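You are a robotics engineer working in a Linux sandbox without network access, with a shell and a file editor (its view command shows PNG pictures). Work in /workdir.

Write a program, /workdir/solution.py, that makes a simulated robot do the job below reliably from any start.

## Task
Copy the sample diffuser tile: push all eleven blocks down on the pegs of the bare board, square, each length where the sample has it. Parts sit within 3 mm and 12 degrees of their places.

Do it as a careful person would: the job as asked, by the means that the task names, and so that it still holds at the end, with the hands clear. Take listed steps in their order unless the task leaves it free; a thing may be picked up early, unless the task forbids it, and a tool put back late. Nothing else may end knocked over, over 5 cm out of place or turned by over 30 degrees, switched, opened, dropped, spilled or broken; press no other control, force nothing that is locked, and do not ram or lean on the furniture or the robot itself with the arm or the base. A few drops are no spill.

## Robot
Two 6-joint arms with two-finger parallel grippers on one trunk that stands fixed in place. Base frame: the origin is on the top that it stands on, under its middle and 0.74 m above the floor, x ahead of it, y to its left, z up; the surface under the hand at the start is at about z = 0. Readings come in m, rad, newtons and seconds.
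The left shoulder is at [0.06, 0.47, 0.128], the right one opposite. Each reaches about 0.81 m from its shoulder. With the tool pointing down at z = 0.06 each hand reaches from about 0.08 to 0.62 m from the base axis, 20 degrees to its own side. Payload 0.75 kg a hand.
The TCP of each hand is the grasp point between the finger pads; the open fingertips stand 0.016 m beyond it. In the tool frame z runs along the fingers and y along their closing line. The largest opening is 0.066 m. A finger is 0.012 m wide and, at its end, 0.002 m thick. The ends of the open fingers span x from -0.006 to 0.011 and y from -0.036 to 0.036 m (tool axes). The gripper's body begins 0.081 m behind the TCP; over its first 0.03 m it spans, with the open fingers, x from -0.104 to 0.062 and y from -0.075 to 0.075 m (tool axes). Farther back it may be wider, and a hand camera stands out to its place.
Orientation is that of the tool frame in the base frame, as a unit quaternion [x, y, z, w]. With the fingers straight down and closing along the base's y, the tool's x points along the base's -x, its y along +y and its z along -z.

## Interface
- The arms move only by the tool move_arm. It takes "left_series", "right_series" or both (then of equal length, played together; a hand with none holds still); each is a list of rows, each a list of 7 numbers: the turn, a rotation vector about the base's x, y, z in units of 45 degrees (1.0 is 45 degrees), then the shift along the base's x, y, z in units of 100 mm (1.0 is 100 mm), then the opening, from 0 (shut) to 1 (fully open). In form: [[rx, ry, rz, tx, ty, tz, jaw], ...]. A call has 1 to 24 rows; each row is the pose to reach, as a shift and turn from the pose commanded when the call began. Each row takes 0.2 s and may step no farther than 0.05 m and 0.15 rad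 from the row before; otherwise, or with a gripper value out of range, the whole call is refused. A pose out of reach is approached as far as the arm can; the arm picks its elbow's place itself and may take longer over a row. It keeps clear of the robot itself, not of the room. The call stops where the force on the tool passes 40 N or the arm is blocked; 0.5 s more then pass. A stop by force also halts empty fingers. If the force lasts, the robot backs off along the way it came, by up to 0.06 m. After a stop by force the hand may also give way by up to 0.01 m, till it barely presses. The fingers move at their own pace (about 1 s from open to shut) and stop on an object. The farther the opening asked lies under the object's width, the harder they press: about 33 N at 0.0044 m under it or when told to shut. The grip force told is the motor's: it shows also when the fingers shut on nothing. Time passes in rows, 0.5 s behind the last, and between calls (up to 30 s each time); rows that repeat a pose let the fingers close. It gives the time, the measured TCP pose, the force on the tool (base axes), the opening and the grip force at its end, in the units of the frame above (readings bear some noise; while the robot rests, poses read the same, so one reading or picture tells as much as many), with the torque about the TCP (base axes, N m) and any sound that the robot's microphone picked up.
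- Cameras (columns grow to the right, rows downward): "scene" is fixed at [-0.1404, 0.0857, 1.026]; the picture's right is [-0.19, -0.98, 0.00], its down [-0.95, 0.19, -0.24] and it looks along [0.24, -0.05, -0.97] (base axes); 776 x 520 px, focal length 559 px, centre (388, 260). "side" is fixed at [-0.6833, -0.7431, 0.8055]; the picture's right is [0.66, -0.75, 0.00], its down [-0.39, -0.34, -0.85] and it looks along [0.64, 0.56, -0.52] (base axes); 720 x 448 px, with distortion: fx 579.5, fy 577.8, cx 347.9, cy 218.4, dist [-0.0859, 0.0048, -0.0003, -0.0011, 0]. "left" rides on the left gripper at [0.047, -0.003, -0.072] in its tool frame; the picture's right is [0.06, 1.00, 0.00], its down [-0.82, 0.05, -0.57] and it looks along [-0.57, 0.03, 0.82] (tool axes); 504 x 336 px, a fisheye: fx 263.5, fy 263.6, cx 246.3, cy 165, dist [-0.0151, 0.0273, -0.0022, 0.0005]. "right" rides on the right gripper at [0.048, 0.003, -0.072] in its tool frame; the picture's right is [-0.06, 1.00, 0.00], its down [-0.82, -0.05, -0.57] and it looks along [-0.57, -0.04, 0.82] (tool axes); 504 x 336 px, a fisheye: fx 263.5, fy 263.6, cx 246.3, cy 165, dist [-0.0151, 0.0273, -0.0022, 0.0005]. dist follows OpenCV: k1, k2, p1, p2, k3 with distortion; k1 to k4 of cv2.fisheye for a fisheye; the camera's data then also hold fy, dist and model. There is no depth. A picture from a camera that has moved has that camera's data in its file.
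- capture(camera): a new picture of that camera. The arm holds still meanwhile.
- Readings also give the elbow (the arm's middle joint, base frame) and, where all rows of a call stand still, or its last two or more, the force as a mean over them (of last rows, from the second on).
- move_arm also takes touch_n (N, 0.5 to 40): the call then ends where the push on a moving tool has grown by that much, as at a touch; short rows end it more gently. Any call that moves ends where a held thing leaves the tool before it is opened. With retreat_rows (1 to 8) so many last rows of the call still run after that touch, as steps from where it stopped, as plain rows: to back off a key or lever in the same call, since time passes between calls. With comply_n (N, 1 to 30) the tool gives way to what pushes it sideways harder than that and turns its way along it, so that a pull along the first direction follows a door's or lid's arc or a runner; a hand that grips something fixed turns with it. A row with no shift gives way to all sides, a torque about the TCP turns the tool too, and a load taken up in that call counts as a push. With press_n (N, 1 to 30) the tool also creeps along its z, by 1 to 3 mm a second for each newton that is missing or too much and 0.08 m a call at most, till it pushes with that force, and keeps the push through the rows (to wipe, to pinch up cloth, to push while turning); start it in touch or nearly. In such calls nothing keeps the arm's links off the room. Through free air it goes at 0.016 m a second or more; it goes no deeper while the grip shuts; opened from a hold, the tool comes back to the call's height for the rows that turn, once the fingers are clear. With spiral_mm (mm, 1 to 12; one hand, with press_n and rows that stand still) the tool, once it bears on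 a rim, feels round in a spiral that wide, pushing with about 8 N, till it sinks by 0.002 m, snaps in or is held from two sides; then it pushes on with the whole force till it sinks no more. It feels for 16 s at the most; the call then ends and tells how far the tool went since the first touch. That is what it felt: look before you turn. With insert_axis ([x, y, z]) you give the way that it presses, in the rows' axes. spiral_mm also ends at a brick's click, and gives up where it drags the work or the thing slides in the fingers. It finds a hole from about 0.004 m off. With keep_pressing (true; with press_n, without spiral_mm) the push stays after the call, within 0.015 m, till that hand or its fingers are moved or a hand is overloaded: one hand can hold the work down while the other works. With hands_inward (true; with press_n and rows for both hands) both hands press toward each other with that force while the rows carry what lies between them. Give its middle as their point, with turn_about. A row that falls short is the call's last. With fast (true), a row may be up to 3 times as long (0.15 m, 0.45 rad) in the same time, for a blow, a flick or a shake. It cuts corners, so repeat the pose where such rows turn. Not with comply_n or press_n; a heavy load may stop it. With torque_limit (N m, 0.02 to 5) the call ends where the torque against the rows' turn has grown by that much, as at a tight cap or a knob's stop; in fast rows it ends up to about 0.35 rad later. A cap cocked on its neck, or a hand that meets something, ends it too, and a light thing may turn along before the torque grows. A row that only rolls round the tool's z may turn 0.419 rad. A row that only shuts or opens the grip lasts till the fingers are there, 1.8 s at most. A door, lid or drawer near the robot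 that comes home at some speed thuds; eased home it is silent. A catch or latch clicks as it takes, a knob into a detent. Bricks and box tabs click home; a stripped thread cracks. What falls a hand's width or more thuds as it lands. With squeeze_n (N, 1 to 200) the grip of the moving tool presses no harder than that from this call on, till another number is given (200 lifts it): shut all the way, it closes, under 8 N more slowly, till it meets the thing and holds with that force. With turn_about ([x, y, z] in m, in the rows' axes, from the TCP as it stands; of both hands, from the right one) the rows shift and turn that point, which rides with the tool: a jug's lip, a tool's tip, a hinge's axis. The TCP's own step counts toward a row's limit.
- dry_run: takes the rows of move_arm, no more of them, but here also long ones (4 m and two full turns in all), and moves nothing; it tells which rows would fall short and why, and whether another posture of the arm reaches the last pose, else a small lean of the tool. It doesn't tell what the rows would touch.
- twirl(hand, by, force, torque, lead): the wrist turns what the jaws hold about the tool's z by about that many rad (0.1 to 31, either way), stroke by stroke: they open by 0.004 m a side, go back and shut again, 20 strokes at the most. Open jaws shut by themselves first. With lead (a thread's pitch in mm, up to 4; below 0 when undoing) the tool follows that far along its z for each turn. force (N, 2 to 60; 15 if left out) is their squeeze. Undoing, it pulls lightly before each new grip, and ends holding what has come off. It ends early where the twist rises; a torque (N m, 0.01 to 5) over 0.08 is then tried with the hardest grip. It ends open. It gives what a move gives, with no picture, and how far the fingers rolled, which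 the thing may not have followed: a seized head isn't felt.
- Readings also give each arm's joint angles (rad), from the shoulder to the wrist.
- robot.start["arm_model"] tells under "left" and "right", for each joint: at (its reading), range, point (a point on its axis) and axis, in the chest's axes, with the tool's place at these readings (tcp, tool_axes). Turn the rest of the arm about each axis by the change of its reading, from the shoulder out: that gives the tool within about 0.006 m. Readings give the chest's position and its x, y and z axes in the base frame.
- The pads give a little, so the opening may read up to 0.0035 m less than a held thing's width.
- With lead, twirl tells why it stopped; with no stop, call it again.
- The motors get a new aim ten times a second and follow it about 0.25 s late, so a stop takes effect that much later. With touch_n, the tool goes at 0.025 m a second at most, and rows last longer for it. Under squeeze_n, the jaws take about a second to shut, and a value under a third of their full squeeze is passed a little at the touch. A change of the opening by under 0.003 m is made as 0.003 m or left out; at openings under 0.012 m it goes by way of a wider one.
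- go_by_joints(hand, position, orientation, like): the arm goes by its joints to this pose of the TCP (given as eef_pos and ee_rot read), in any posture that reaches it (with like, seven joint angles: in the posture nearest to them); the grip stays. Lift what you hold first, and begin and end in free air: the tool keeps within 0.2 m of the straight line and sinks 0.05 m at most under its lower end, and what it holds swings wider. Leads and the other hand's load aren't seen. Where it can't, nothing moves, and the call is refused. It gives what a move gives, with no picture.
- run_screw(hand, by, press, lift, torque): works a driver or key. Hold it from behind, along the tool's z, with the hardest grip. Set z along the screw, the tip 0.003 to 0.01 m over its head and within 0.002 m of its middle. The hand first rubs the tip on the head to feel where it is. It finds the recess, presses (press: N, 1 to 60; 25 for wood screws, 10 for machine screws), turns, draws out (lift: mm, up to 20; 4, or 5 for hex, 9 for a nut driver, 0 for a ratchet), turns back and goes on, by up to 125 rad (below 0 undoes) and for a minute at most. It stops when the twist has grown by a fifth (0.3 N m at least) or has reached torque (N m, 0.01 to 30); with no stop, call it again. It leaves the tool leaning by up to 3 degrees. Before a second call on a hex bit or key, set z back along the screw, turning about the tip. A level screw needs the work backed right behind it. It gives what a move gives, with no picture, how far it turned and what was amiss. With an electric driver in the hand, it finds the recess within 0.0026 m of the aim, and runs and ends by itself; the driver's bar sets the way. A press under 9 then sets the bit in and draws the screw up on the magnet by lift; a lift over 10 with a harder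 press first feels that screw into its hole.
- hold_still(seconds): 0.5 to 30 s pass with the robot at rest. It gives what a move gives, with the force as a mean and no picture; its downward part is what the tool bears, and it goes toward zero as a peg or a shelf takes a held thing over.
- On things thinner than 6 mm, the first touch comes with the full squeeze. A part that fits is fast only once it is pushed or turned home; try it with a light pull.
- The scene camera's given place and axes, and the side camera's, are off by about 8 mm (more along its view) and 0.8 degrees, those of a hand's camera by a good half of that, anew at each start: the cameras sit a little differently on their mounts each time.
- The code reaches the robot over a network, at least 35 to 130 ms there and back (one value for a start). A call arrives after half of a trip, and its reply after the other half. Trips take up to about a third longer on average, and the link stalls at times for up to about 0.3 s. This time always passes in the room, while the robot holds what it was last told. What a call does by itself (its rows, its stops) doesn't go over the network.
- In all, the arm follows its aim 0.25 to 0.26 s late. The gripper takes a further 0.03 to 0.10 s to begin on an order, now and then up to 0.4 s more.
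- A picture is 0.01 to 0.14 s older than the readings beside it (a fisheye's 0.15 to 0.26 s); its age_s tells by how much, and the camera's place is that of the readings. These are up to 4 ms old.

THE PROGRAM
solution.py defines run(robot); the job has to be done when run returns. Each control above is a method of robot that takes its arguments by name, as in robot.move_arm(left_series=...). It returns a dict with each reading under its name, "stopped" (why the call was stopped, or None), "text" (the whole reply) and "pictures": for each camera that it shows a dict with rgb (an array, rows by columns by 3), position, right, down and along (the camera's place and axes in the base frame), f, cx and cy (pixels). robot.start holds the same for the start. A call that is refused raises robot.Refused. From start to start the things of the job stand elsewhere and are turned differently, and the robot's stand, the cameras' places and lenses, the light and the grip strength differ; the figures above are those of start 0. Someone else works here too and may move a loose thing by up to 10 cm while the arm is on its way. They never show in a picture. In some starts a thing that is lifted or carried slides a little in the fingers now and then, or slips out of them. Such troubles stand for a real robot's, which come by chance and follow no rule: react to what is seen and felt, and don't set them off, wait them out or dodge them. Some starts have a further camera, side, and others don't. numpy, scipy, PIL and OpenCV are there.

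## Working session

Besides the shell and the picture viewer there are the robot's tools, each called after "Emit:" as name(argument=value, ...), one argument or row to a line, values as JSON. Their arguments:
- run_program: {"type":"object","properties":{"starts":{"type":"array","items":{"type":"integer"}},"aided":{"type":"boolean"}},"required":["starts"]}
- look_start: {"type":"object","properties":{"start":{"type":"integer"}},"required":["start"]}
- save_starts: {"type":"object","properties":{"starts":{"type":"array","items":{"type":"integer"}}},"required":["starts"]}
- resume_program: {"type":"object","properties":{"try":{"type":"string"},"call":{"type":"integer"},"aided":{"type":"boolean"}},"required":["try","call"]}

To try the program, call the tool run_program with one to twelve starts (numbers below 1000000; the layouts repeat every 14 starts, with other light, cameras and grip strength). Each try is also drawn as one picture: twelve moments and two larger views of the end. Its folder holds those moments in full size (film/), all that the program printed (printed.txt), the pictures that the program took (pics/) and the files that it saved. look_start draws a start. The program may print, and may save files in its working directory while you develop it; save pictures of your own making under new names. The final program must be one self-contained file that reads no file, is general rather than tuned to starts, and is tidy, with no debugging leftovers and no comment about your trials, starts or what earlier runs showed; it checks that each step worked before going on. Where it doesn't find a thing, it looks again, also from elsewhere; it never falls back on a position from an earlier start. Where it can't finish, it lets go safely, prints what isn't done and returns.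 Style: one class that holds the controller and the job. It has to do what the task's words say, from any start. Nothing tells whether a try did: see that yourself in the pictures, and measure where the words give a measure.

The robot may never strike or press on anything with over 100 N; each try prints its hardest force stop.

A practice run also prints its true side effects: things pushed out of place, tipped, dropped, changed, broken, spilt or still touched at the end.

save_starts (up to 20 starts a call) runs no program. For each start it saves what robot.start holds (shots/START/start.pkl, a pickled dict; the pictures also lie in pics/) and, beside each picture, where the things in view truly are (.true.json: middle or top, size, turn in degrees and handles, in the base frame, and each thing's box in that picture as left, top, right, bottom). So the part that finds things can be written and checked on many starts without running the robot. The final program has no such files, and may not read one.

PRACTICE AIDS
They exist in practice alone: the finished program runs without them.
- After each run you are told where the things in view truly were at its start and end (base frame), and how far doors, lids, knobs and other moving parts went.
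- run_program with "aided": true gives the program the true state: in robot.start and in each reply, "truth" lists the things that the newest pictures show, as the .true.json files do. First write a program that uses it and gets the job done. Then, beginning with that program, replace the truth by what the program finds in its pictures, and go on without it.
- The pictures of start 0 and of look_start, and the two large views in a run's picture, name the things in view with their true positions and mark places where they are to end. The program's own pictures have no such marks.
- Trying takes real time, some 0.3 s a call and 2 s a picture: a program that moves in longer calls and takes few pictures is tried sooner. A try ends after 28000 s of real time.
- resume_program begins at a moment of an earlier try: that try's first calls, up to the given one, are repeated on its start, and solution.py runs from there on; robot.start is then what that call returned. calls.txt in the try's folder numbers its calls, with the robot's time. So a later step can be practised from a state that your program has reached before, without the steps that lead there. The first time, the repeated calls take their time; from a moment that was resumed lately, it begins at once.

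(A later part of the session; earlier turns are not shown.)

```bash
cd /workdir; ls runs; cut -c1-230 runs/014_start14/trace.txt | head -150
```

```text
002_start2
003_start2
004_start0
005_start0
005_start3
005_start5
006_start12
007_start1
010_start1
011_start15
012_start0
012_start1
013_start14
014_start14
015_start14
016_start14
017_start14
018_start14
019_start14
5 stock [('br', 119, -151, 52), ('be', 142, 222, 15), ('or', 215, -219, 27), ('be', 182, -318, 15), ('te', 223, 204, 40), ('te', 258, -149, 40), ('te', 11, -227, 40), ('be', 97, -228, 15), ('be', 252, 275, 15), ('or', 33, 194, 27)
7 l m 0.96/494 E [10.8 12.5  6.8  0.5  2.5 -0.4]  F [-1.  4. -1.] 0.2s
10 r m 0.92/588 E [14.3  3.8 -1.4 -3.  -3.7  1.5]  F [-1. -4. -1.] 0.4s
pattern te be br or be br - te or be te be scenery 17 mounts [array([-0.22, -0.79, -2.2 ]), array([-2.1 , -0.63, -1.13])]
11 dry_run ['left hand would fall short: row 22, 23 (row 22: the arm would meet the other arm; short by 0.048 m and 0.14 rad; no clear posture reaches the last pose from here; it does with the tool turned by [-0.105, 0.244, -0.017
12 dry_run ['left hand would fall short: row 19, 20, 21, 22, 23 (row 19: the arm would meet the other arm; short by 0.016 m and 0.017 rad; no clear posture reaches the last pose from here; it does with the tool turned by [-0.105, 
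13 dry_run ['left hand would fall short: row 22, 23 (row 22: the arm would meet the other arm; short by 0.02 m and 0.07 rad; no clear posture reaches the last pose from here; it does with the tool turned by [-0.105, 0.244, -0.017]
14 dry_run ['left hand would fall short: row 18, 19, 20, 21, 22, 23 (row 18: the arm would meet the other arm; short by 0.021 m and 0.052 rad; no clear posture reaches the last pose from here; it does with the tool turned by [-0.1
15 dry_run ['left hand would fall short: row 20, 21, 22, 23 (row 20: the arm would meet the other arm; short by 0.01 m and 0.052 rad; no clear posture reaches the last pose from here; it does with the tool turned by [-0.105, 0.244
16 dry_run ['left hand would fall short: row 22, 23 (row 22: the arm would meet the other arm; short by 0.017 m and 0.105 rad; no clear posture reaches the last pose from here; it does with the tool turned by [-0.105, 0.244, -0.01
17 dry_run ['left hand would fall short: row 22, 23 (row 22: the arm would meet the other arm; short by 0.028 m and 0.105 rad; no clear posture reaches the last pose from here; it does with the tool turned by [-0.105, 0.244, -0.01
18 dry_run ["right hand would fall short: row 9, 10 (row 9: the arm would meet the robot's body; short by 0.012 m and 0.0 rad; another posture of the arm reaches the last pose)"]
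19 dry_run ['left hand would fall short: row 23 (row 23: the arm would meet the other arm; short by 0.041 m and 0.105 rad; no clear posture reaches the last pose from here; it does with the tool turned by [-0.105, 0.244, -0.017] r
20 dry_run ['left hand would fall short: row 20, 21, 22, 23 (row 20: the arm would meet the other arm; short by 0.053 m and 0.122 rad; no clear posture reaches the last pose from here; it does with the tool turned by [-0.105, -0.2
21 dry_run ['left hand would fall short: row 19, 20, 21, 22, 23 (row 19: the arm would meet the other arm; short by 0.004 m and 0.017 rad; no clear posture reaches the last pose from here; it does with the tool turned by [-0.105, 
22 dry_run ['left hand would fall short: row 22, 23 (row 22: the arm would meet the other arm; short by 0.018 m and 0.105 rad; no clear posture reaches the last pose from here; it does with the tool turned by [0.244, -0.105, 0.017
Trouble: no beige block can be brought to its place
24 stock [('br', 119, -152, 52), ('be', 142, 224, 15), ('or', 215, -220, 27), ('be', 181, -320, 15), ('te', 224, 206, 40), ('te', 259, -150, 40), ('te', 10, -229, 40), ('be', 97, -229, 15), ('be', 252, 276, 15), ('or', 33, 195, 28
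== move left beige [141.61 224.  ] cell 1 cost 2.1 pitch 0 1.0s
27 l m 0.94/699 E [15.7 15.5  1.9  0.5  2.1  0.9] pick err [ 9.86  5.74 69.32 -1.34 -0.39  0.3 ] seen 1.00 F [-0.  2. -0.] 0.1s
29 l m 0.98/577 E [16.  16.4  3.4  0.6  1.9  1.2] pick err [-2.04  0.73 30.4   0.04 -0.54 -0.46] seen 0.99 F [ 1. -0.  1.] 0.1s
31 l m 0.98/492 E [16.1 16.1  2.6  0.8  1.7  1.4] pick err [-0.67  1.22 -0.8   0.13 -0.01  0.29] seen 0.98 F [ 0. -1.  1.] 0.1s
32 gripped 0.0354 33.1
34 l m 0.97/264 E [13.8 14.7  3.4  0.6  2.3  0.6] off [-4.32  0.93] z 27.0 tilt 0.6 yaw 0.2 | held 0.80 foot [-1.41  0.21 24.17] F [-1.  4. -0.] 0.2s
36 l m 0.98/259 E [13.8 14.5  3.6  0.6  2.2  0.7] off [-0.89 -3.54] z 19.6 tilt 0.4 yaw -0.4 | held 0.91 foot [-1.43  0.03 24.28] F [-1.  2. -0.] 0.1s
38 l m 0.98/256 E [14.1 14.3  3.6  0.5  2.1  0.7] off [ 0.28 -3.12] z 18.7 tilt 0.8 yaw 0.2 | held 0.86 foot [-1.42  0.03 24.26] F [-1.  3. -1.] 0.1s
40 l m 0.97/258 E [13.7 14.1  3.5  0.6  2.4  0.8] off [-0.45  3.01] z 11.8 tilt 0.8 yaw 0.2 | held 0.95 foot [-1.42  0.08 24.29] F [ 2. -4.  0.] 0.1s
42 l m 0.98/263 E [13.8 14.4  3.   0.6  2.3  0.8] off [-0.08 -0.8 ] z 17.5 tilt 1.1 yaw 0.1 | held 0.94 foot [-1.4   0.08 24.26] F [ 0. -4. -1.] 0.1s
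44 l m 0.98/260 E [13.9 14.7  3.2  0.6  2.3  0.8] off [ 0.77 -0.16] z 17.0 tilt 1.0 yaw 0.0 | held 0.95 foot [-1.44  0.06 24.29] F [-0. -0.  1.] 0.1s
46 l m 0.98/263 E [14.1 14.6  3.   0.6  2.3  0.8] off [ 0.68 -1.37] z 10.7 tilt 1.0 yaw -0.0 | held 0.96 foot [-1.43  0.05 24.29] F [-1. -1.  6.] 0.1s
48 l m 0.97/261 E [13.8 14.7  3.   0.6  2.3  0.8] off [0.18 1.68] z 14.0 tilt 0.5 yaw 0.0 | held 0.92 foot [-1.45  0.07 24.31] F [-0. -0. -2.] 0.1s
50 l m 0.97/263 E [13.6 15.3  2.8  0.8  2.3  0.8] off [-0.01  0.22] z 14.7 tilt 0.8 yaw 0.0 | held 0.96 foot [-1.43  0.03 24.3 ] F [ 0. -1. -1.] 0.1s
51 move_arm ['the left tool went since the first touch: [0.0031, 0.0004, -0.0013]']
52 l m 0.97/275 E [11.3 15.5  2.7  0.6  2.2  0.9] off [-0.75 -4.5 ] z 11.7 tilt 2.8 yaw 0.6 | held 0.98 foot [-0.01  0.04 23.41] F [0. 3. 9.] 0.1s
54 l m 0.96/294 E [11.9 15.5  2.3  0.6  2.2  0.8] off [-3.45  0.44] z 16.8 tilt 1.0 yaw 0.2 | held 0.91 foot [ 0.    0.16 23.34] F [ 0. -3. -1.] 0.1s
56 l m 0.96/285 E [11.8 15.5  2.3  0.7  2.2  0.8] off [-0.23  0.29] z 16.1 tilt 1.0 yaw -0.1 | held 0.94 foot [-0.02 -0.07 23.46] F [ 1. -1.  0.] 0.1s
58 l m 0.96/293 E [12.2 15.6  2.3  0.7  2.1  0.9] off [-0.95 -4.09] z 11.7 tilt 1.7 yaw 0.5 | held 0.94 foot [ 0.17 -0.04 23.7 ] F [0. 0. 5.] 0.2s
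60 l m 0.92/315 E [12.3 15.5  1.6  0.7  2.1  0.9] off [0.46 0.73] z 16.0 tilt 0.6 yaw -0.3 | held 0.90 foot [ 0.2  -0.16 23.66] F [ 1. -4. -0.] 0.1s
62 l m 0.92/321 E [12.5 15.5  1.6  0.7  2.1  0.9] off [ 0.1 -1.3] z 11.1 tilt 0.5 yaw 0.2 | held 0.88 foot [ 0.31 -0.07 23.55] F [0. 2. 5.] 0.1s
64 l m 0.92/314 E [12.4 15.6  1.6  0.7  2.1  0.9] off [-0.15 -0.8 ] z 17.0 tilt 0.9 yaw 0.3 | held 0.92 foot [ 0.26 -0.03 23.6 ] F [ 0. -1. -1.] 0.1s
66 l m 0.91/323 E [12.4 15.4  1.4  0.7  2.1  0.9] off [ 0.13 -3.1 ] z 12.1 tilt 0.9 yaw 0.1 | held 0.95 foot [ 0.32 -0.03 23.49] F [-0.  3.  6.] 0.1s
67 STOPPED stopped in row 10 (left hand): it sank and bears again, or is held from two sides; the commanded pose is now the measured one
67 move_arm ['the left tool went since the first touch: [-0.0009, 0.0017, -0.0131]']
68 l m 0.88/325 E [13.3 16.2  1.2  0.8  2.   0.5] off [ 0.3  -1.01] z -0.3 tilt 0.7 yaw -0.6 | held 0.86 foot [ 0.78 -0.07 22.56] F [ 0. -1.  0.] 0.2s
71 l m 0.88/508 E [12.8 15.9  1.4  0.6  2.2  0.4]  F [ 0.  0. -3.] 0.1s
71 seated 1 seen 0.88 friction [  7.43 -14.96   0.65  -7.31  -4.43   4.54   3.79  12.49   8.53   0.83   0.84   2.26]
== move left beige [253.17 277.18] cell 11 cost 2.3 pitch 0 0.8s
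74 l m 0.93/574 E [16.2 11.4  2.  -0.4  2.   0.8] pick err [11.09 -7.76 79.76 -0.86  0.23  0.28] seen 0.99 F [ 1. -2.  0.] 0.1s
76 l m 0.96/444 E [15.1 13.   1.5 -0.4  1.9  1.1] pick err [-2.27  4.74 29.64 -0.07  0.12 -0.79] seen 0.99 F [ 0. -0.  1.] 0.1s
78 l m 0.97/458 E [15.  12.9  1.1 -0.4  1.9  1. ] pick err [-0.54  2.66 29.53  0.03  0.15 -0.54] seen 0.99 F [-1.  2.  0.] 0.1s
80 l m 0.97/360 E [14.6 12.6  2.2 -0.1  1.5  1.2] pick err [-1.41  2.35  1.56  0.05 -0.47 -0.06] seen 0.97 F [ 1.  0. -0.] 0.1s
82 l m 0.98/370 E [14.6 12.6  1.6 -0.   1.5  1.2] pick err [-1.3  -0.65 -0.43 -0.71 -0.4  -0.18] seen 0.99 F [ 1. -0.  1.] 0.1s
83 gripped 0.0354 33.0
85 l m 0.95/422 E [11.6 16.3  4.4  0.7  2.   0.1] off [-7.02  2.02] z 34.0 tilt 2.4 yaw 0.4 | held 0.96 foot [ 1.53 -0.03 25.19] F [-1.  5. -1.] 0.1s
87 l m 0.94/425 E [11.4 14.4  7.1  0.2  1.9  0. ] off [ 0.   -4.95] z 22.3 tilt 1.2 yaw 0.7 | held 0.96 foot [ 1.51  0.04 25.21] F [-0.  4. -2.] 0.1s
89 l m 0.94/435 E [11.5 15.2  4.5  0.7  2.   0.1] off [ 0.59 -3.27] z 19.3 tilt 0.4 yaw 0.5 | held 0.96 foot [ 1.49 -0.02 25.3 ] F [-2.  3. -0.] 0.1s
91 l m 0.93/415 E [11.3 15.2  4.4  0.7  2.   0.1] off [-0.64 -2.09] z 19.8 tilt 0.3 yaw 0.3 | held 0.96 foot [ 1.49  0.04 25.31] F [-1.  5. -1.] 0.1s
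93 l m 0.95/417 E [11.4 15.3  4.4  0.7  2.   0.1] off [-1.04 -3.51] z 19.9 tilt 0.6 yaw 0.3 | held 0.94 foot [ 1.48  0.02 25.31] F [ 0. -1.  0.] 0.1s
95 l m 0.95/415 E [11.5 15.3  4.4  0.7  2.   0.1] off [-0.99 -3.39] z 19.7 tilt 0.5 yaw 0.3 | held 0.96 foot [ 1.47  0.05 25.38] F [ 0. -1. -0.] 0.1s
97 l m 0.95/404 E [11.4 15.4  4.5  0.7  2.   0.1] off [-0.72 -2.66] z 18.4 tilt 0.4 yaw 0.3 | held 0.94 foot [ 1.47  0.04 25.34] F [ 1. -2.  1.] 0.1s
99 l m 0.94/399 E [11.5 15.4  4.4  0.7  2.   0.1] off [-0.45 -1.96] z 18.3 tilt 0.3 yaw 0.2 | held 0.96 foot [ 1.48  0.01 25.35] F [-1.  2. -0.] 0.1s
101 l m 0.93/398 E [11.5 15.4  4.3  0.7  2.   0.1] off [-0.43 -2.08] z 18.4 tilt 0.3 yaw 0.3 | held 0.95 foot [ 1.46 -0.   25.38] F [-1.  3. -0.] 0.1s
103 l m 0.94/398 E [11.5 15.   4.3  0.6  2.   0.1] off [-0.23 -1.63] z 18.5 tilt 0.2 yaw 0.4 | held 0.95 foot [ 1.46  0.03 25.35] F [-0.  4. -1.] 0.1s
105 l m 0.96/404 E [11.5 15.4  4.4  0.7  1.9  0.1] off [-0.71 -3.3 ] z 18.4 tilt 0.5 yaw 0.0 | held 0.93 foot [ 1.46  0.05 25.35] F [ 0. -5.  0.] 0.1s
107 l m 0.95/403 E [11.5 15.4  4.4  0.7  1.9  0.1] off [-0.74 -3.1 ] z 18.3 tilt 0.5 yaw -0.3 | held 0.94 foot [ 1.47 -0.04 25.38] F [-0. -3.  0.] 0.1s
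109 l m 0.93/399 E [11.4 15.6  4.3  0.8  2.   0.1] off [ 0.14 -1.97] z 19.5 tilt 0.3 yaw 0.1 | held 0.96 foot [ 1.49 -0.01 25.32] F [-0.  0. -0.] 0.1s
110 STOPPED stopped in row 10 (left hand): it sank and bears again, or is held from two sides; the commanded pose is now the measured one
110 move_arm ['the left tool went since the first touch: [-0.0043, 0.0041, -0.0126]']
111 l m 0.96/347 E [13.6 14.9  4.   0.8  2.   0.1] off [-0.45 -1.3 ] z -0.3 tilt 0.8 yaw 0.7 | held 0.97 foot [ 1.78  0.01 24.7 ] F [0. 1. 0.] 0.1s
114 l m 0.92/636 E [13.8 15.7  4.1  0.7  2.2 -0.3]  F [-0.  1. -2.] 0.1s
114 seated 11 seen 0.92 friction [ -2.09 -17.68   7.51  -1.16  -0.03  -1.2    2.93  11.08   8.18   0.47   0.49   3.4 ]
115 dry_run ["right hand would fall short: row 7, 8, 14, 15, 16, 17, 18, 19, 20, 21, 22, 23 (row 7: the arm would meet the robot's body; short by 0.028 m and 0.017 rad; no clear posture reaches the last pose from here; it does wit
116 dry_run ["right hand would fall short: row 7, 8, 9, 10, 16, 17, 18, 19, 20, 21, 22, 23, 24 (row 7: the arm would meet the robot's body; short by 0.003 m and 0.0 rad; no clear posture reaches the last pose from here; it does wi
117 dry_run ['right hand would fall short: row 17, 18, 19, 20, 21, 22, 23, 24 (row 17: the arm would meet the other arm; short by 0.011 m and 0.0 rad; no clear posture reaches the last pose from here; it does with the tool turned 
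118 dry_run ['right hand would fall short: row 18, 19, 20, 21, 22, 23, 24 (row 18: the arm would meet the other arm; short by 0.032 m and 0.105 rad; no clear posture reaches the last pose from here; it does with the tool turned by
119 dry_run ["right hand would fall short: row 7, 8, 9, 14, 15, 16, 17, 18, 19, 20, 21, 22, 23 (row 7: the arm would meet the robot's body; short by 0.007 m and 0.0 rad; no clear posture reaches the last pose from here; it does wi
120 dry_run ['right hand would fall short: row 17, 18, 19, 20, 21, 22, 23, 24 (row 17: the arm would meet the other arm; short by 0.012 m and 0.035 rad; no clear posture reaches the last pose from here; it does with the tool turne
121 dry_run ["right hand would fall short: row 5, 6, 7, 8, 9, 14, 15, 16, 17, 18, 19, 20, 21, 22, 23, 24 (row 5: the arm would meet the robot's body; short by 0.018 m and 0.105 rad; no clear posture reaches the last pose from here
122 dry_run ["right hand would fall short: row 7, 8, 9, 10, 11, 17, 18, 19, 20, 21, 22, 23, 24 (row 7: the arm would meet the robot's body; short by 0.038 m and 0.209 rad; no clear posture reaches the last pose from here; it does 
123 dry_run ["right hand would fall short: row 5, 6, 13, 14, 15, 16, 17, 18, 19, 20, 21, 22, 23, 24 (row 5: the arm would meet the robot's body; short by 0.031 m and 0.017 rad; no clear posture reaches the last pose from here)"]
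124 dry_run ['right hand would fall short: row 16, 17, 18, 19, 20, 21, 22, 23 (row 16: the arm would meet the other arm; short by 0.023 m and 0.105 rad; no clear posture reaches the last pose from here)']
125 dry_run ["right hand would fall short: row 9, 10, 11, 12, 13, 14, 18, 19, 20, 21, 22, 23 (row 9: the arm would meet the robot's body; short by 0.019 m and 0.244 rad; no clear posture reaches the last pose from here; it does wi
126 dry_run ["right hand would fall short: row 11, 12, 13, 14, 15, 17, 19, 20, 21, 22, 23 (row 11: the arm would meet the robot's body; short by 0.017 m and 0.192 rad; no clear posture reaches the last pose from here; it does with
Trouble: no beige block can be brought to its place
128 stock [('br', 119, -152, 52), ('or', 214, -220, 27), ('be', 181, -320, 15), ('te', 225, 207, 40), ('te', 259, -149, 40), ('te', 9, -229, 40), ('be', 96, -229, 15), ('or', 33, 197, 27), ('br', 37, 104, 53), ('or', 490, -455, 28
129 dry_run ["right hand would fall short: row 7, 8 (row 7: the arm would meet the robot's body; short by 0.025 m and 0.017 rad; another posture of the arm reaches the last pose)"]
130 dry_run ["right hand would fall short: row 8, 9 (row 8: the arm would meet the robot's body; short by 0.019 m and 0.017 rad; another posture of the arm reaches the last pose)"]
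131 dry_run ["right hand would fall short: row 11 (row 11: the arm would meet the robot's body; short by 0.005 m and 0.035 rad; another posture of the arm reaches the last pose)"]
== move right beige [ 180.82 -319.91] cell 9 cost 2.6 pitch 0 0.8s
134 r m 0.86/472 E [16.  -3.3  0.7 -3.7 -2.2  3.4] pick err [-5.67 -5.97 54.02  0.29 -0.22 -0.33] seen 0.56 F [ 0. -0.  1.] 0.1s
136 r m 0.98/435 E [15.6 -2.6  0.4 -3.4 -2.   4.1] pick err [ 0.77 -4.83 30.47  0.01  0.29  0.89] seen 0.99 F [-1. -0.  0.] 0.1s
138 r m 0.99/386 E [14.7 -0.6  0.3 -3.4 -1.8  4.6] pick err [ 2.45 -0.11  2.41 -0.5   0.06 -0.08] seen 0.99 F [0. 0. 2.] 0.1s
140 r m 0.99/374 E [14.5 -0.7 -0.2 -3.4 -1.7  4.7] pick err [-0.23 -0.64 -0.36 -0.24  0.25 -0.39] seen 1.00 F [-0. -1.  1.] 0.1s
141 gripped 0.0354 32.9
143 r m 0.80/584 E [14.8  3.4 -1.1 -2.4 -4.2  2.5] off [ 0.32 -6.93] z 49.6 tilt 0.5 yaw -0.3 | held 0.85 foot [-0.37 -0.25 25.13] F [-1. -4.  0.] 0.1s
145 r m 0.85/597 E [14.   3.5 -0.8 -2.2 -4.   2.8] off [ 0.68 -2.21] z 18.0 tilt 0.5 yaw -0.4 | held 0.78 foot [-0.52 -0.09 25.14] F [ 0. -0.  1.] 0.2s
147 r m 0.90/602 E [14.   3.3 -1.5 -2.3 -4.   2.8] off [-0.36  0.61] z 14.7 tilt 0.8 yaw -0.1 | held 0.85 foot [-0.47 -0.09 25.06] F [ 1. -0.  1.] 0.1s
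149 r m 0.91/603 E [13.9  3.3 -1.5 -2.3 -3.9  2.8] off [-1.3 -0.5] z 13.2 tilt 0.6 yaw 0.0 | held 0.87 foot [-0.47 -0.1  25.06] F [0. 1. 1.] 0.1s
151 r m 0.89/603 E [13.5  3.4 -1.3 -2.3 -3.8  2.8] off [0.21 0.65] z 13.0 tilt 0.8 yaw 0.1 | held 0.84 foot [-0.48 -0.14 25.03] F [0. 1. 1.] 0.1s
153 r m 0.91/605 E [13.8  3.2 -1.4 -2.3 -3.9  2.8] off [0.89 0.82] z 9.0 tilt 0.9 yaw 0.1 | held 0.89 foot [-0.5  -0.1  25.08] F [-0.  0.  1.] 0.1s
155 r m 0.91/616 E [13.4  1.5 -1.5 -2.3 -3.8  3. ] off [0.7  0.78] z -0.3 tilt 0.5 yaw -0.0 | held 0.89 foot [-0.24 -0.3  24.67] F [ 1. -7. 21.] 0.1s
158 r m 0.85/804 E [14.7  2.5 -1.7 -2.3 -4.1  2.6]  F [ 0. -1. -2.] 0.1s
158 seated 9 seen 0.91 friction [  0.06 -33.04  -9.62  -0.43  10.28  -4.41   3.23  17.89   9.18   1.63   2.71   5.21]
== move right beige [  96.11 -227.73] cell 4 cost 4.2 pitch 0 0.3s
161 r m 0.92/585 E [21.  -0.6 -0.2 -1.9 -3.6  3.2] pick err [ 1.82 -8.73 68.87  1.13 -0.38  0.41] seen 1.00 F [ 1.  2. -1.] 0.1s
163 r m 0.98/449 E [19.7 -0.7  0.1 -1.8 -3.   4. ] pick err [-0.2  -0.52 24.72 -1.25  0.37  0.25] seen 1.00 F [0. 0. 1.] 0.1s
165 r m 0.97/399 E [18.5 -0.4 -0.3 -2.2 -2.8  4.4] pick err [ 0.28  0.   -1.38 -0.53  0.05  0.28] seen 1.00 F [2. 1. 1.] 0.1s
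166 gripped 0.0354 33.6
168 r m 0.93/343 E [20.4  1.2 -1.2 -1.9 -3.8  1.8] off [ 4.07 -8.53] z 57.2 tilt 0.9 yaw -0.1 | held 0.85 foot [-0.69 -0.42 23.9 ] F [-1. -4. -0.] 0.1s
170 r m 0.93/323 E [20.5  1.6 -0.3 -1.8 -3.9  1.9] off [3.19 1.18] z 36.6 tilt 0.7 yaw -0.3 | held 0.91 foot [-0.57 -0.52 23.82] F [-0. -4. -0.] 0.1s
172 r m 0.92/334 E [20.5  1.6 -1.5 -1.9 -3.8  1.9] off [-0.55  1.4 ] z 35.6 tilt 0.8 yaw 0.4 | held 0.91 foot [-0.5  -0.5  23.81] F [-0. -3.  0.] 0.1s
174 r m 0.91/337 E [20.4  1.4 -1.2 -1.9 -3.8  1.9] off [-0.15  0.34] z 34.8 tilt 0.7 yaw 0.6 | held 0.94 foot [-0.59 -0.45 23.87] F [ 1. -2. -0.] 0.1s
176 r m 0.88/363 E [20.3  1.7 -1.3 -2.  -3.8  2.1] off [-0.83 -0.35] z 23.5 tilt 1.1 yaw 0.6 | held 0.96 foot [-0.52 -0.27 23.77] F [0. 0. 1.] 0.1s
178 r m 0.86/363 E [20.3  1.6 -1.1 -2.1 -3.9  2.2] off [-0.23 -1.38] z 14.0 tilt 1.4 yaw 0.1 | held 0.94 foot [-0.5  -0.22 23.75] F [-0. -1.  0.] 0.1s
180 r m 0.86/361 E [20.3  1.5 -1.5 -2.1 -3.9  2.2] off [-1.19 -1.24] z 11.8 tilt 1.8 yaw 0.0 | held 0.92 foot [-0.51 -0.2  23.8 ] F [-1. -3.  0.] 0.1s
182 r m 0.86/364 E [20.4  1.6 -1.4 -2.2 -3.8  2.2] off [-0.78 -0.66] z 11.8 tilt 1.6 yaw -0.0 | held 0.94 foot [-0.48 -0.23 23.75] F [ 0.  2. -1.] 0.1s
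184 r m 0.87/358 E [20.3  1.7 -1.3 -2.1 -3.9  2.1] off [-0.68 -0.87] z 13.9 tilt 1.5 yaw 0.0 | held 0.92 foot [-0.5  -0.22 23.78] F [ 0.  2. -2.] 0.1s
186 r m 0.90/355 E [20.   1.5 -1.5 -2.1 -3.8  2.2] off [0.02 1.01] z 14.7 tilt 1.0 yaw 0.0 | held 0.94 foot [-0.54 -0.29 23.79] F [ 1.  3. -2.] 0.1s
188 r m 0.86/361 E [20.4  1.3 -1.3 -2.1 -3.8  2.2] off [-0.77 -0.51] z 15.2 tilt 1.2 yaw -0.0 | held 0.93 foot [-0.49 -0.31 23.76] F [ 0.  3. -1.] 0.1s
190 r m 0.81/358 E [20.   1.5 -1.7 -2.1 -3.8  2.3] off [0.76 1.3 ] z 10.7 tilt 0.6 yaw -0.0 | held 0.95 foot [-0.51 -0.32 23.79] F [0. 3. 1.] 0.1s
191 STOPPED stopped in row 10 (right hand): it sank and bears again, or is held from two sides; the commanded pose is now the measured one
191 move_arm ['the right tool went since the first touch: [-0.0004, -0.0003, -0.0111]']
192 r m 0.84/387 E [19.6  0.1 -1.9 -2.2 -3.9  2.2] off [0.19 1.34] z -0.7 tilt 1.1 yaw -0.2 | held 0.89 foot [-0.66 -0.14 23.89] F [1. 1. 4.] 0.1s
REFUSED move_arm row 1 steps farther than a row can; nothing moved
Traceback (most recent call last):
  File "solution.py", line 1211, in run
    j.build()
    ~~~~~~~^^
  File "solution.py", line 1087, in build
    self.seat(move.arm, cell, move.target)
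    ~~~~~~~~~^^^^^^^^^^^^^^^^^^^^^^^^^^^^^
  File "solution.py", line 1200, in seat
    s.cell = cell; super().seat(arm, cell, *a)
                   ~~~~~~~~~~~~^^^^^^^^^^^^^^^
  File "solution.py", line 1066, in seat
    self.glide(arm, raised(self.tool(arm), 0.05))
    ~~~~~~~~~~^^^^^^^^^^^^^^^^^^^^^^^^^^^^^^^^^^^
  File "solution.py", line 702, in glide
    self.follow(arm, self.readings_for(arm, np.array(poses)))
    ~~~~~~~~~~~^^^^^^^^^^^^^^^^^^^^^^^^^^^^^^^^^^^^^^^^^^^^^^
  File "solution.py", line 682, in follow
    if not self.play(arm, np.array(aims + aims[-1:])):
           ~~~~~~~~~^^^^^^^^^^^^^^^^^^^^^^^^^^^^^^^^^
  File "solution.py", line 649, in play
    reply = self.robot.move_arm(**self.rows(arm, aims[first:first + 24]), **options)
  File "solution.py", line 1119, in call
    rep = getattr(s.r, name)(**kw)
```

View /workdir/start0/pics/000_scene.png

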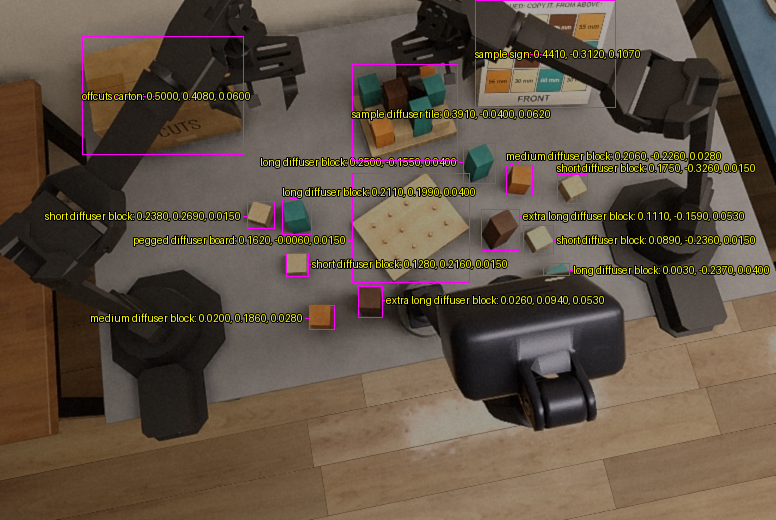

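View /workdir/runs/014_start14/s128.jpg

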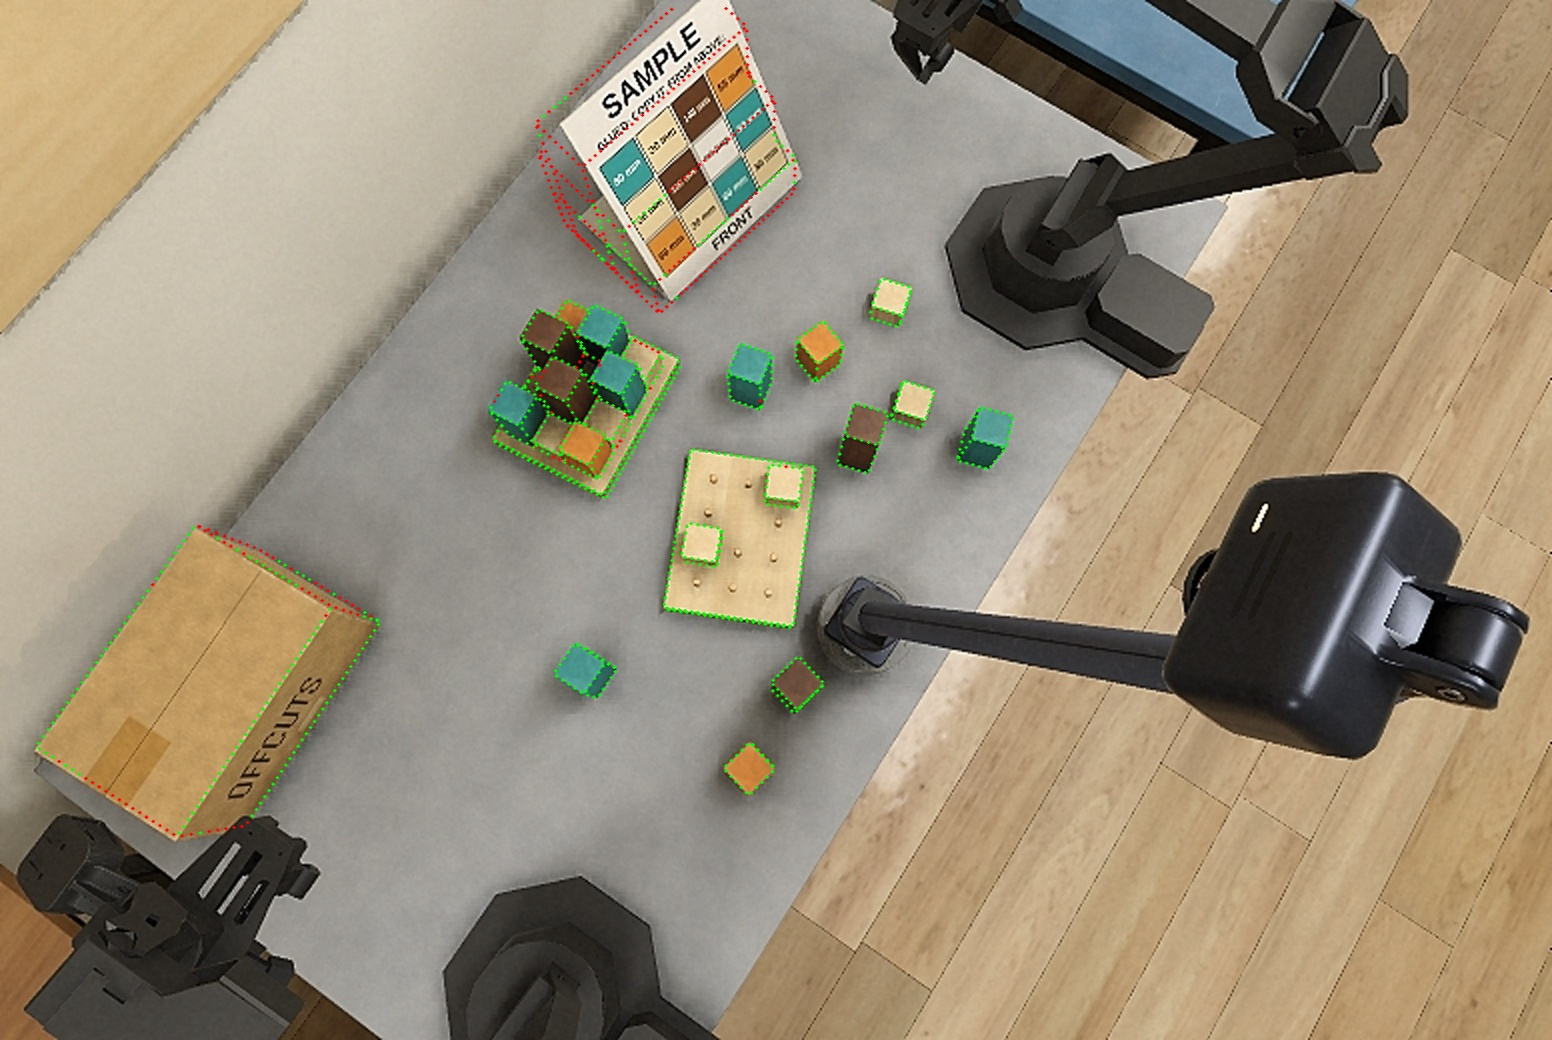

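```bash
cd /workdir; sed -n '48,54p;64,70p;108,113p;152,158p' runs/014_start14/calls.txt | cut -c1-200; cat dev/sim.py
```

```text
48 57.1 s capture
49 58.2 s move_arm
50 58.3 s capture
51 76.7 s move_arm
52 76.8 s capture
53 78.2 s move_arm
54 78.3 s capture
64 85.0 s capture
65 86.2 s move_arm
66 86.3 s capture
67 92.7 s move_arm
68 92.8 s capture
69 94.4 s move_arm
70 95.6 s move_arm
108 126.7 s move_arm
109 126.8 s capture
110 142.9 s move_arm
111 143.0 s capture
112 144.6 s move_arm
113 145.8 s move_arm
152 178.6 s move_arm
153 178.7 s capture
154 181.4 s move_arm
155 181.6 s capture
156 183.3 s move_arm
157 184.5 s move_arm
158 184.7 s capture
"""A rough offline stand-in for the robot: kinematics with friction, flat-shaded pictures."""
from lib import *
import t22
RGB={'beige':(205,182,140),'orange':(205,120,55),'teal':(35,110,112),'brown':(85,55,42),'card':(170,135,85)}
def rays_of(p):
    h,w=p['rgb'].shape[:2];u=(np.stack(np.meshgrid(np.arange(w),np.arange(h)),-1).reshape(-1,2)-(p['cx'],p['cy']))/(p['f'],p.get('fy',p['f']))
    r=np.linalg.norm(u,axis=1,keepdims=True)+1e-9
    if p.get('model')=='fisheye':
        a=r.copy()
        for _ in range(6): a=r/np.polyval([*p['dist'][::-1],1],a**2)
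        return np.c_[u/r*np.sin(a),np.cos(a)]
    return np.c_[u,np.ones(len(u))]
class Sim:
    class Refused(Exception): pass
    def __init__(s,n,seed=0):
        w=t22.world(n);s.w=w;s.rng=np.random.default_rng(seed);s.start=dict(w.robot.start);s.rays={}
        s.arms={a.name:a for a in w.arms};s.hook=lambda name:None
        for a in w.arms:
            a.q=a.at.copy();a.cmd=a.home.copy();a.err=s.rng.normal(0,.012,6);a.open=.066;a.held=None
        s.start['pictures']={k:s.capture(k)['pictures'][k] for k in ('scene','left','right')}
    def true(s,a): return forward(a,(a.q+a.err)[None])[0][0]
    def reply(s,stopped=None):
        r={'stopped':stopped,'text':'clock'}
        for n,a in s.arms.items():
            r.update({n+'_joint angles':np.insert(a.q.round(3),2,0).tolist(),n+'_gripper_width':a.open,n+'_contact_force':[0,0,0],n+'_grip_force':33})
        return r
    def drive(s,a,T):
        aim=inverse(a,T[None],a.q)[0][0];d=aim-a.q
        a.q=np.where(np.abs(d)>PLAY,aim-np.sign(d)*PLAY+.5*s.rng.normal(0,SCATTER),a.q)
        if a.held: a.held.T=s.true(a)@a.grip
    def go_by_joints(s,hand,position,orientation,like=None):
        a=s.arms[hand];a.cmd=pose(position,Rotation.from_quat(orientation).as_rotvec());s.drive(a,a.cmd);return s.reply()
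    def dry_run(s,**k): return {'text':'every row is in reach'}
    def hold_still(s,**k): return s.reply()
    def move_arm(s,left_series=None,right_series=None,**o):
        a=s.arms['left' if left_series else 'right'];rows=np.array(left_series or right_series);c=a.cmd;last=c
        assert len(rows)<=24
        for r in rows:
            T=shifted(c,np.r_[r[3:6]/10,r[:3]*np.pi/4]);g=gap(T,last);last=T
            if np.linalg.norm(g[:3])>.05 or np.linalg.norm(g[3:])>.15 or not 0<=r[6]<=1: raise s.Refused(str(g))
            s.drive(a,T)
        a.cmd=last;want=rows[-1,6]*.066
        if want<.03 and not a.held and a.open>.03:
            P=apply(s.true(a),[PAD*UP])[0]
            for b in s.w.loose+list(s.w.seated.values()):
                l=apply(invert(b.T),[P])[0]
                if (l>b.low).all() and (l<b.high).all():
                    a.held=b;a.grip=invert(s.true(a))@b.T
                    for k in [k for k,v in s.w.seated.items() if v is b]: del s.w.seated[k];s.w.loose.append(b)
        if a.held and want>.037: s.land(a)
        a.open=.035 if a.held else want
        if 'press_n' in o and a.held:
            b=a.held;l=apply(invert(s.w.board.T),[b.T[:3,3]])[0];k=np.linalg.norm(CELLS[:,:2]-l[:2],axis=1).argmin()
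            near=np.linalg.norm(CELLS[k,:2]-l[:2])<.004
            d=apply(s.w.board.T,CELLS)[k]-b.T[:3,3] if near else -corners(b)[:,2].min()*UP
            a.q=inverse(a,(pose(d)@s.true(a))[None],a.q+a.err)[0][0]-a.err;b.T=s.true(a)@a.grip;a.cmd=forward(a,a.q[None])[0][0]
        if s.hook(a): a.cmd=forward(a,a.q[None])[0][0];return s.reply('left the tool')
        return s.reply()
    def land(s,a):
        b=a.held;a.held=None;l=apply(invert(s.w.board.T),[b.T[:3,3]])[0];k=int(np.linalg.norm(CELLS-l,axis=1).argmin())
        if np.linalg.norm(CELLS[k]-l)<.004: s.w.seated[k]=b;s.w.loose.remove(b);return
        R=b.T[:3,:3];i=np.abs(R[2]).argmax();v=R[:,i]*np.sign(R[2,i]);b.T=shifted(b.T,np.r_[0,0,0,np.cross(v,UP)],middle(b));b.T=raised(b.T,-corners(b)[:,2].min())
    def capture(s,camera):
        p=dict(s.start['pictures'][camera])
        if camera not in s.rays: s.rays[camera]=rays_of(p)
        if camera=='scene': T=shifted(camera_pose(p),np.r_[.008,-.006,.008,.008,.01,.01])
        else:
            a=s.arms[camera];T=s.true(a)@a.told_mount;R=forward(a,a.q[None])[0][0]@a.told_mount
            p.update(position=R[:3,3],right=R[:3,0],down=R[:3,1],along=R[:3,2])
        rays=(s.rays[camera]@T[:3,:3].T).astype(np.float32);eye=T[:3,3];w=s.w
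        depth=np.full(len(rays),np.inf);rgb=np.full((len(rays),3),140.);unit=rays/np.linalg.norm(rays,axis=1,keepdims=True)
        pegs=[box('beige',(.0068,.0068,.012),w.board.T@pose(CELLS[c])) for c in range(12) if c!=6]
        for b in w.bodies()+pegs:
            m=middle(b)-eye;rad=np.linalg.norm(b.high-b.low)/2/np.linalg.norm(m)
            idx=np.flatnonzero(unit@m/np.linalg.norm(m)>np.sqrt(1-rad**2)-1e-3) if rad<.95 else np.arange(len(rays))
            d=hits(b,eye,rays[idx]);k=d<depth[idx];idx=idx[k];d=d[k];depth[idx]=d
            l=apply(invert(b.T),eye+rays[idx]*d[:,None]);u=(l-(b.low+b.high)/2)/(b.high-b.low);f=np.abs(u).argmax(1)
            n=b.T[:3,:3].T[f]*np.sign(u[np.arange(len(f)),f])[:,None]
            shade=(.72+.28*n[:,2]+.08*n[:,0]+.05*n[:,1])*(.7 if b in pegs else 1)*(.92 if b is w.board else 1)
            shade=shade*np.where((f==2)&(u[:,2]<0)&(np.hypot(l[:,0],l[:,1])<.004),.25,1)
            rgb[idx]=np.outer(shade,RGB[b.kind])
        im=rgb.reshape(p['rgb'].shape).astype(np.float32)
        if camera!='scene':
            for side in (1,-1): cv2.fillPoly(im,[np.int32(project(p,apply(invert(a.told_mount),finger_line(a.open,side,np.arange(0,8.1,.25))))*16)],(25,25,25),cv2.LINE_8,4)
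        p['rgb']=np.clip(cv2.GaussianBlur(im,(0,0),.8)+s.rng.normal(0,1.5,im.shape),0,255).astype(np.uint8)
        return {'pictures':{camera:p},'text':'clock'}
if __name__=='__main__':
    import sys,os
    s=Sim(int(sys.argv[1]));os.makedirs('../tmp/sim',exist_ok=True);os.chdir('../tmp/sim');run(s)
    builtins.print('seated',{k:b.kind for k,b in s.w.seated.items()})
```

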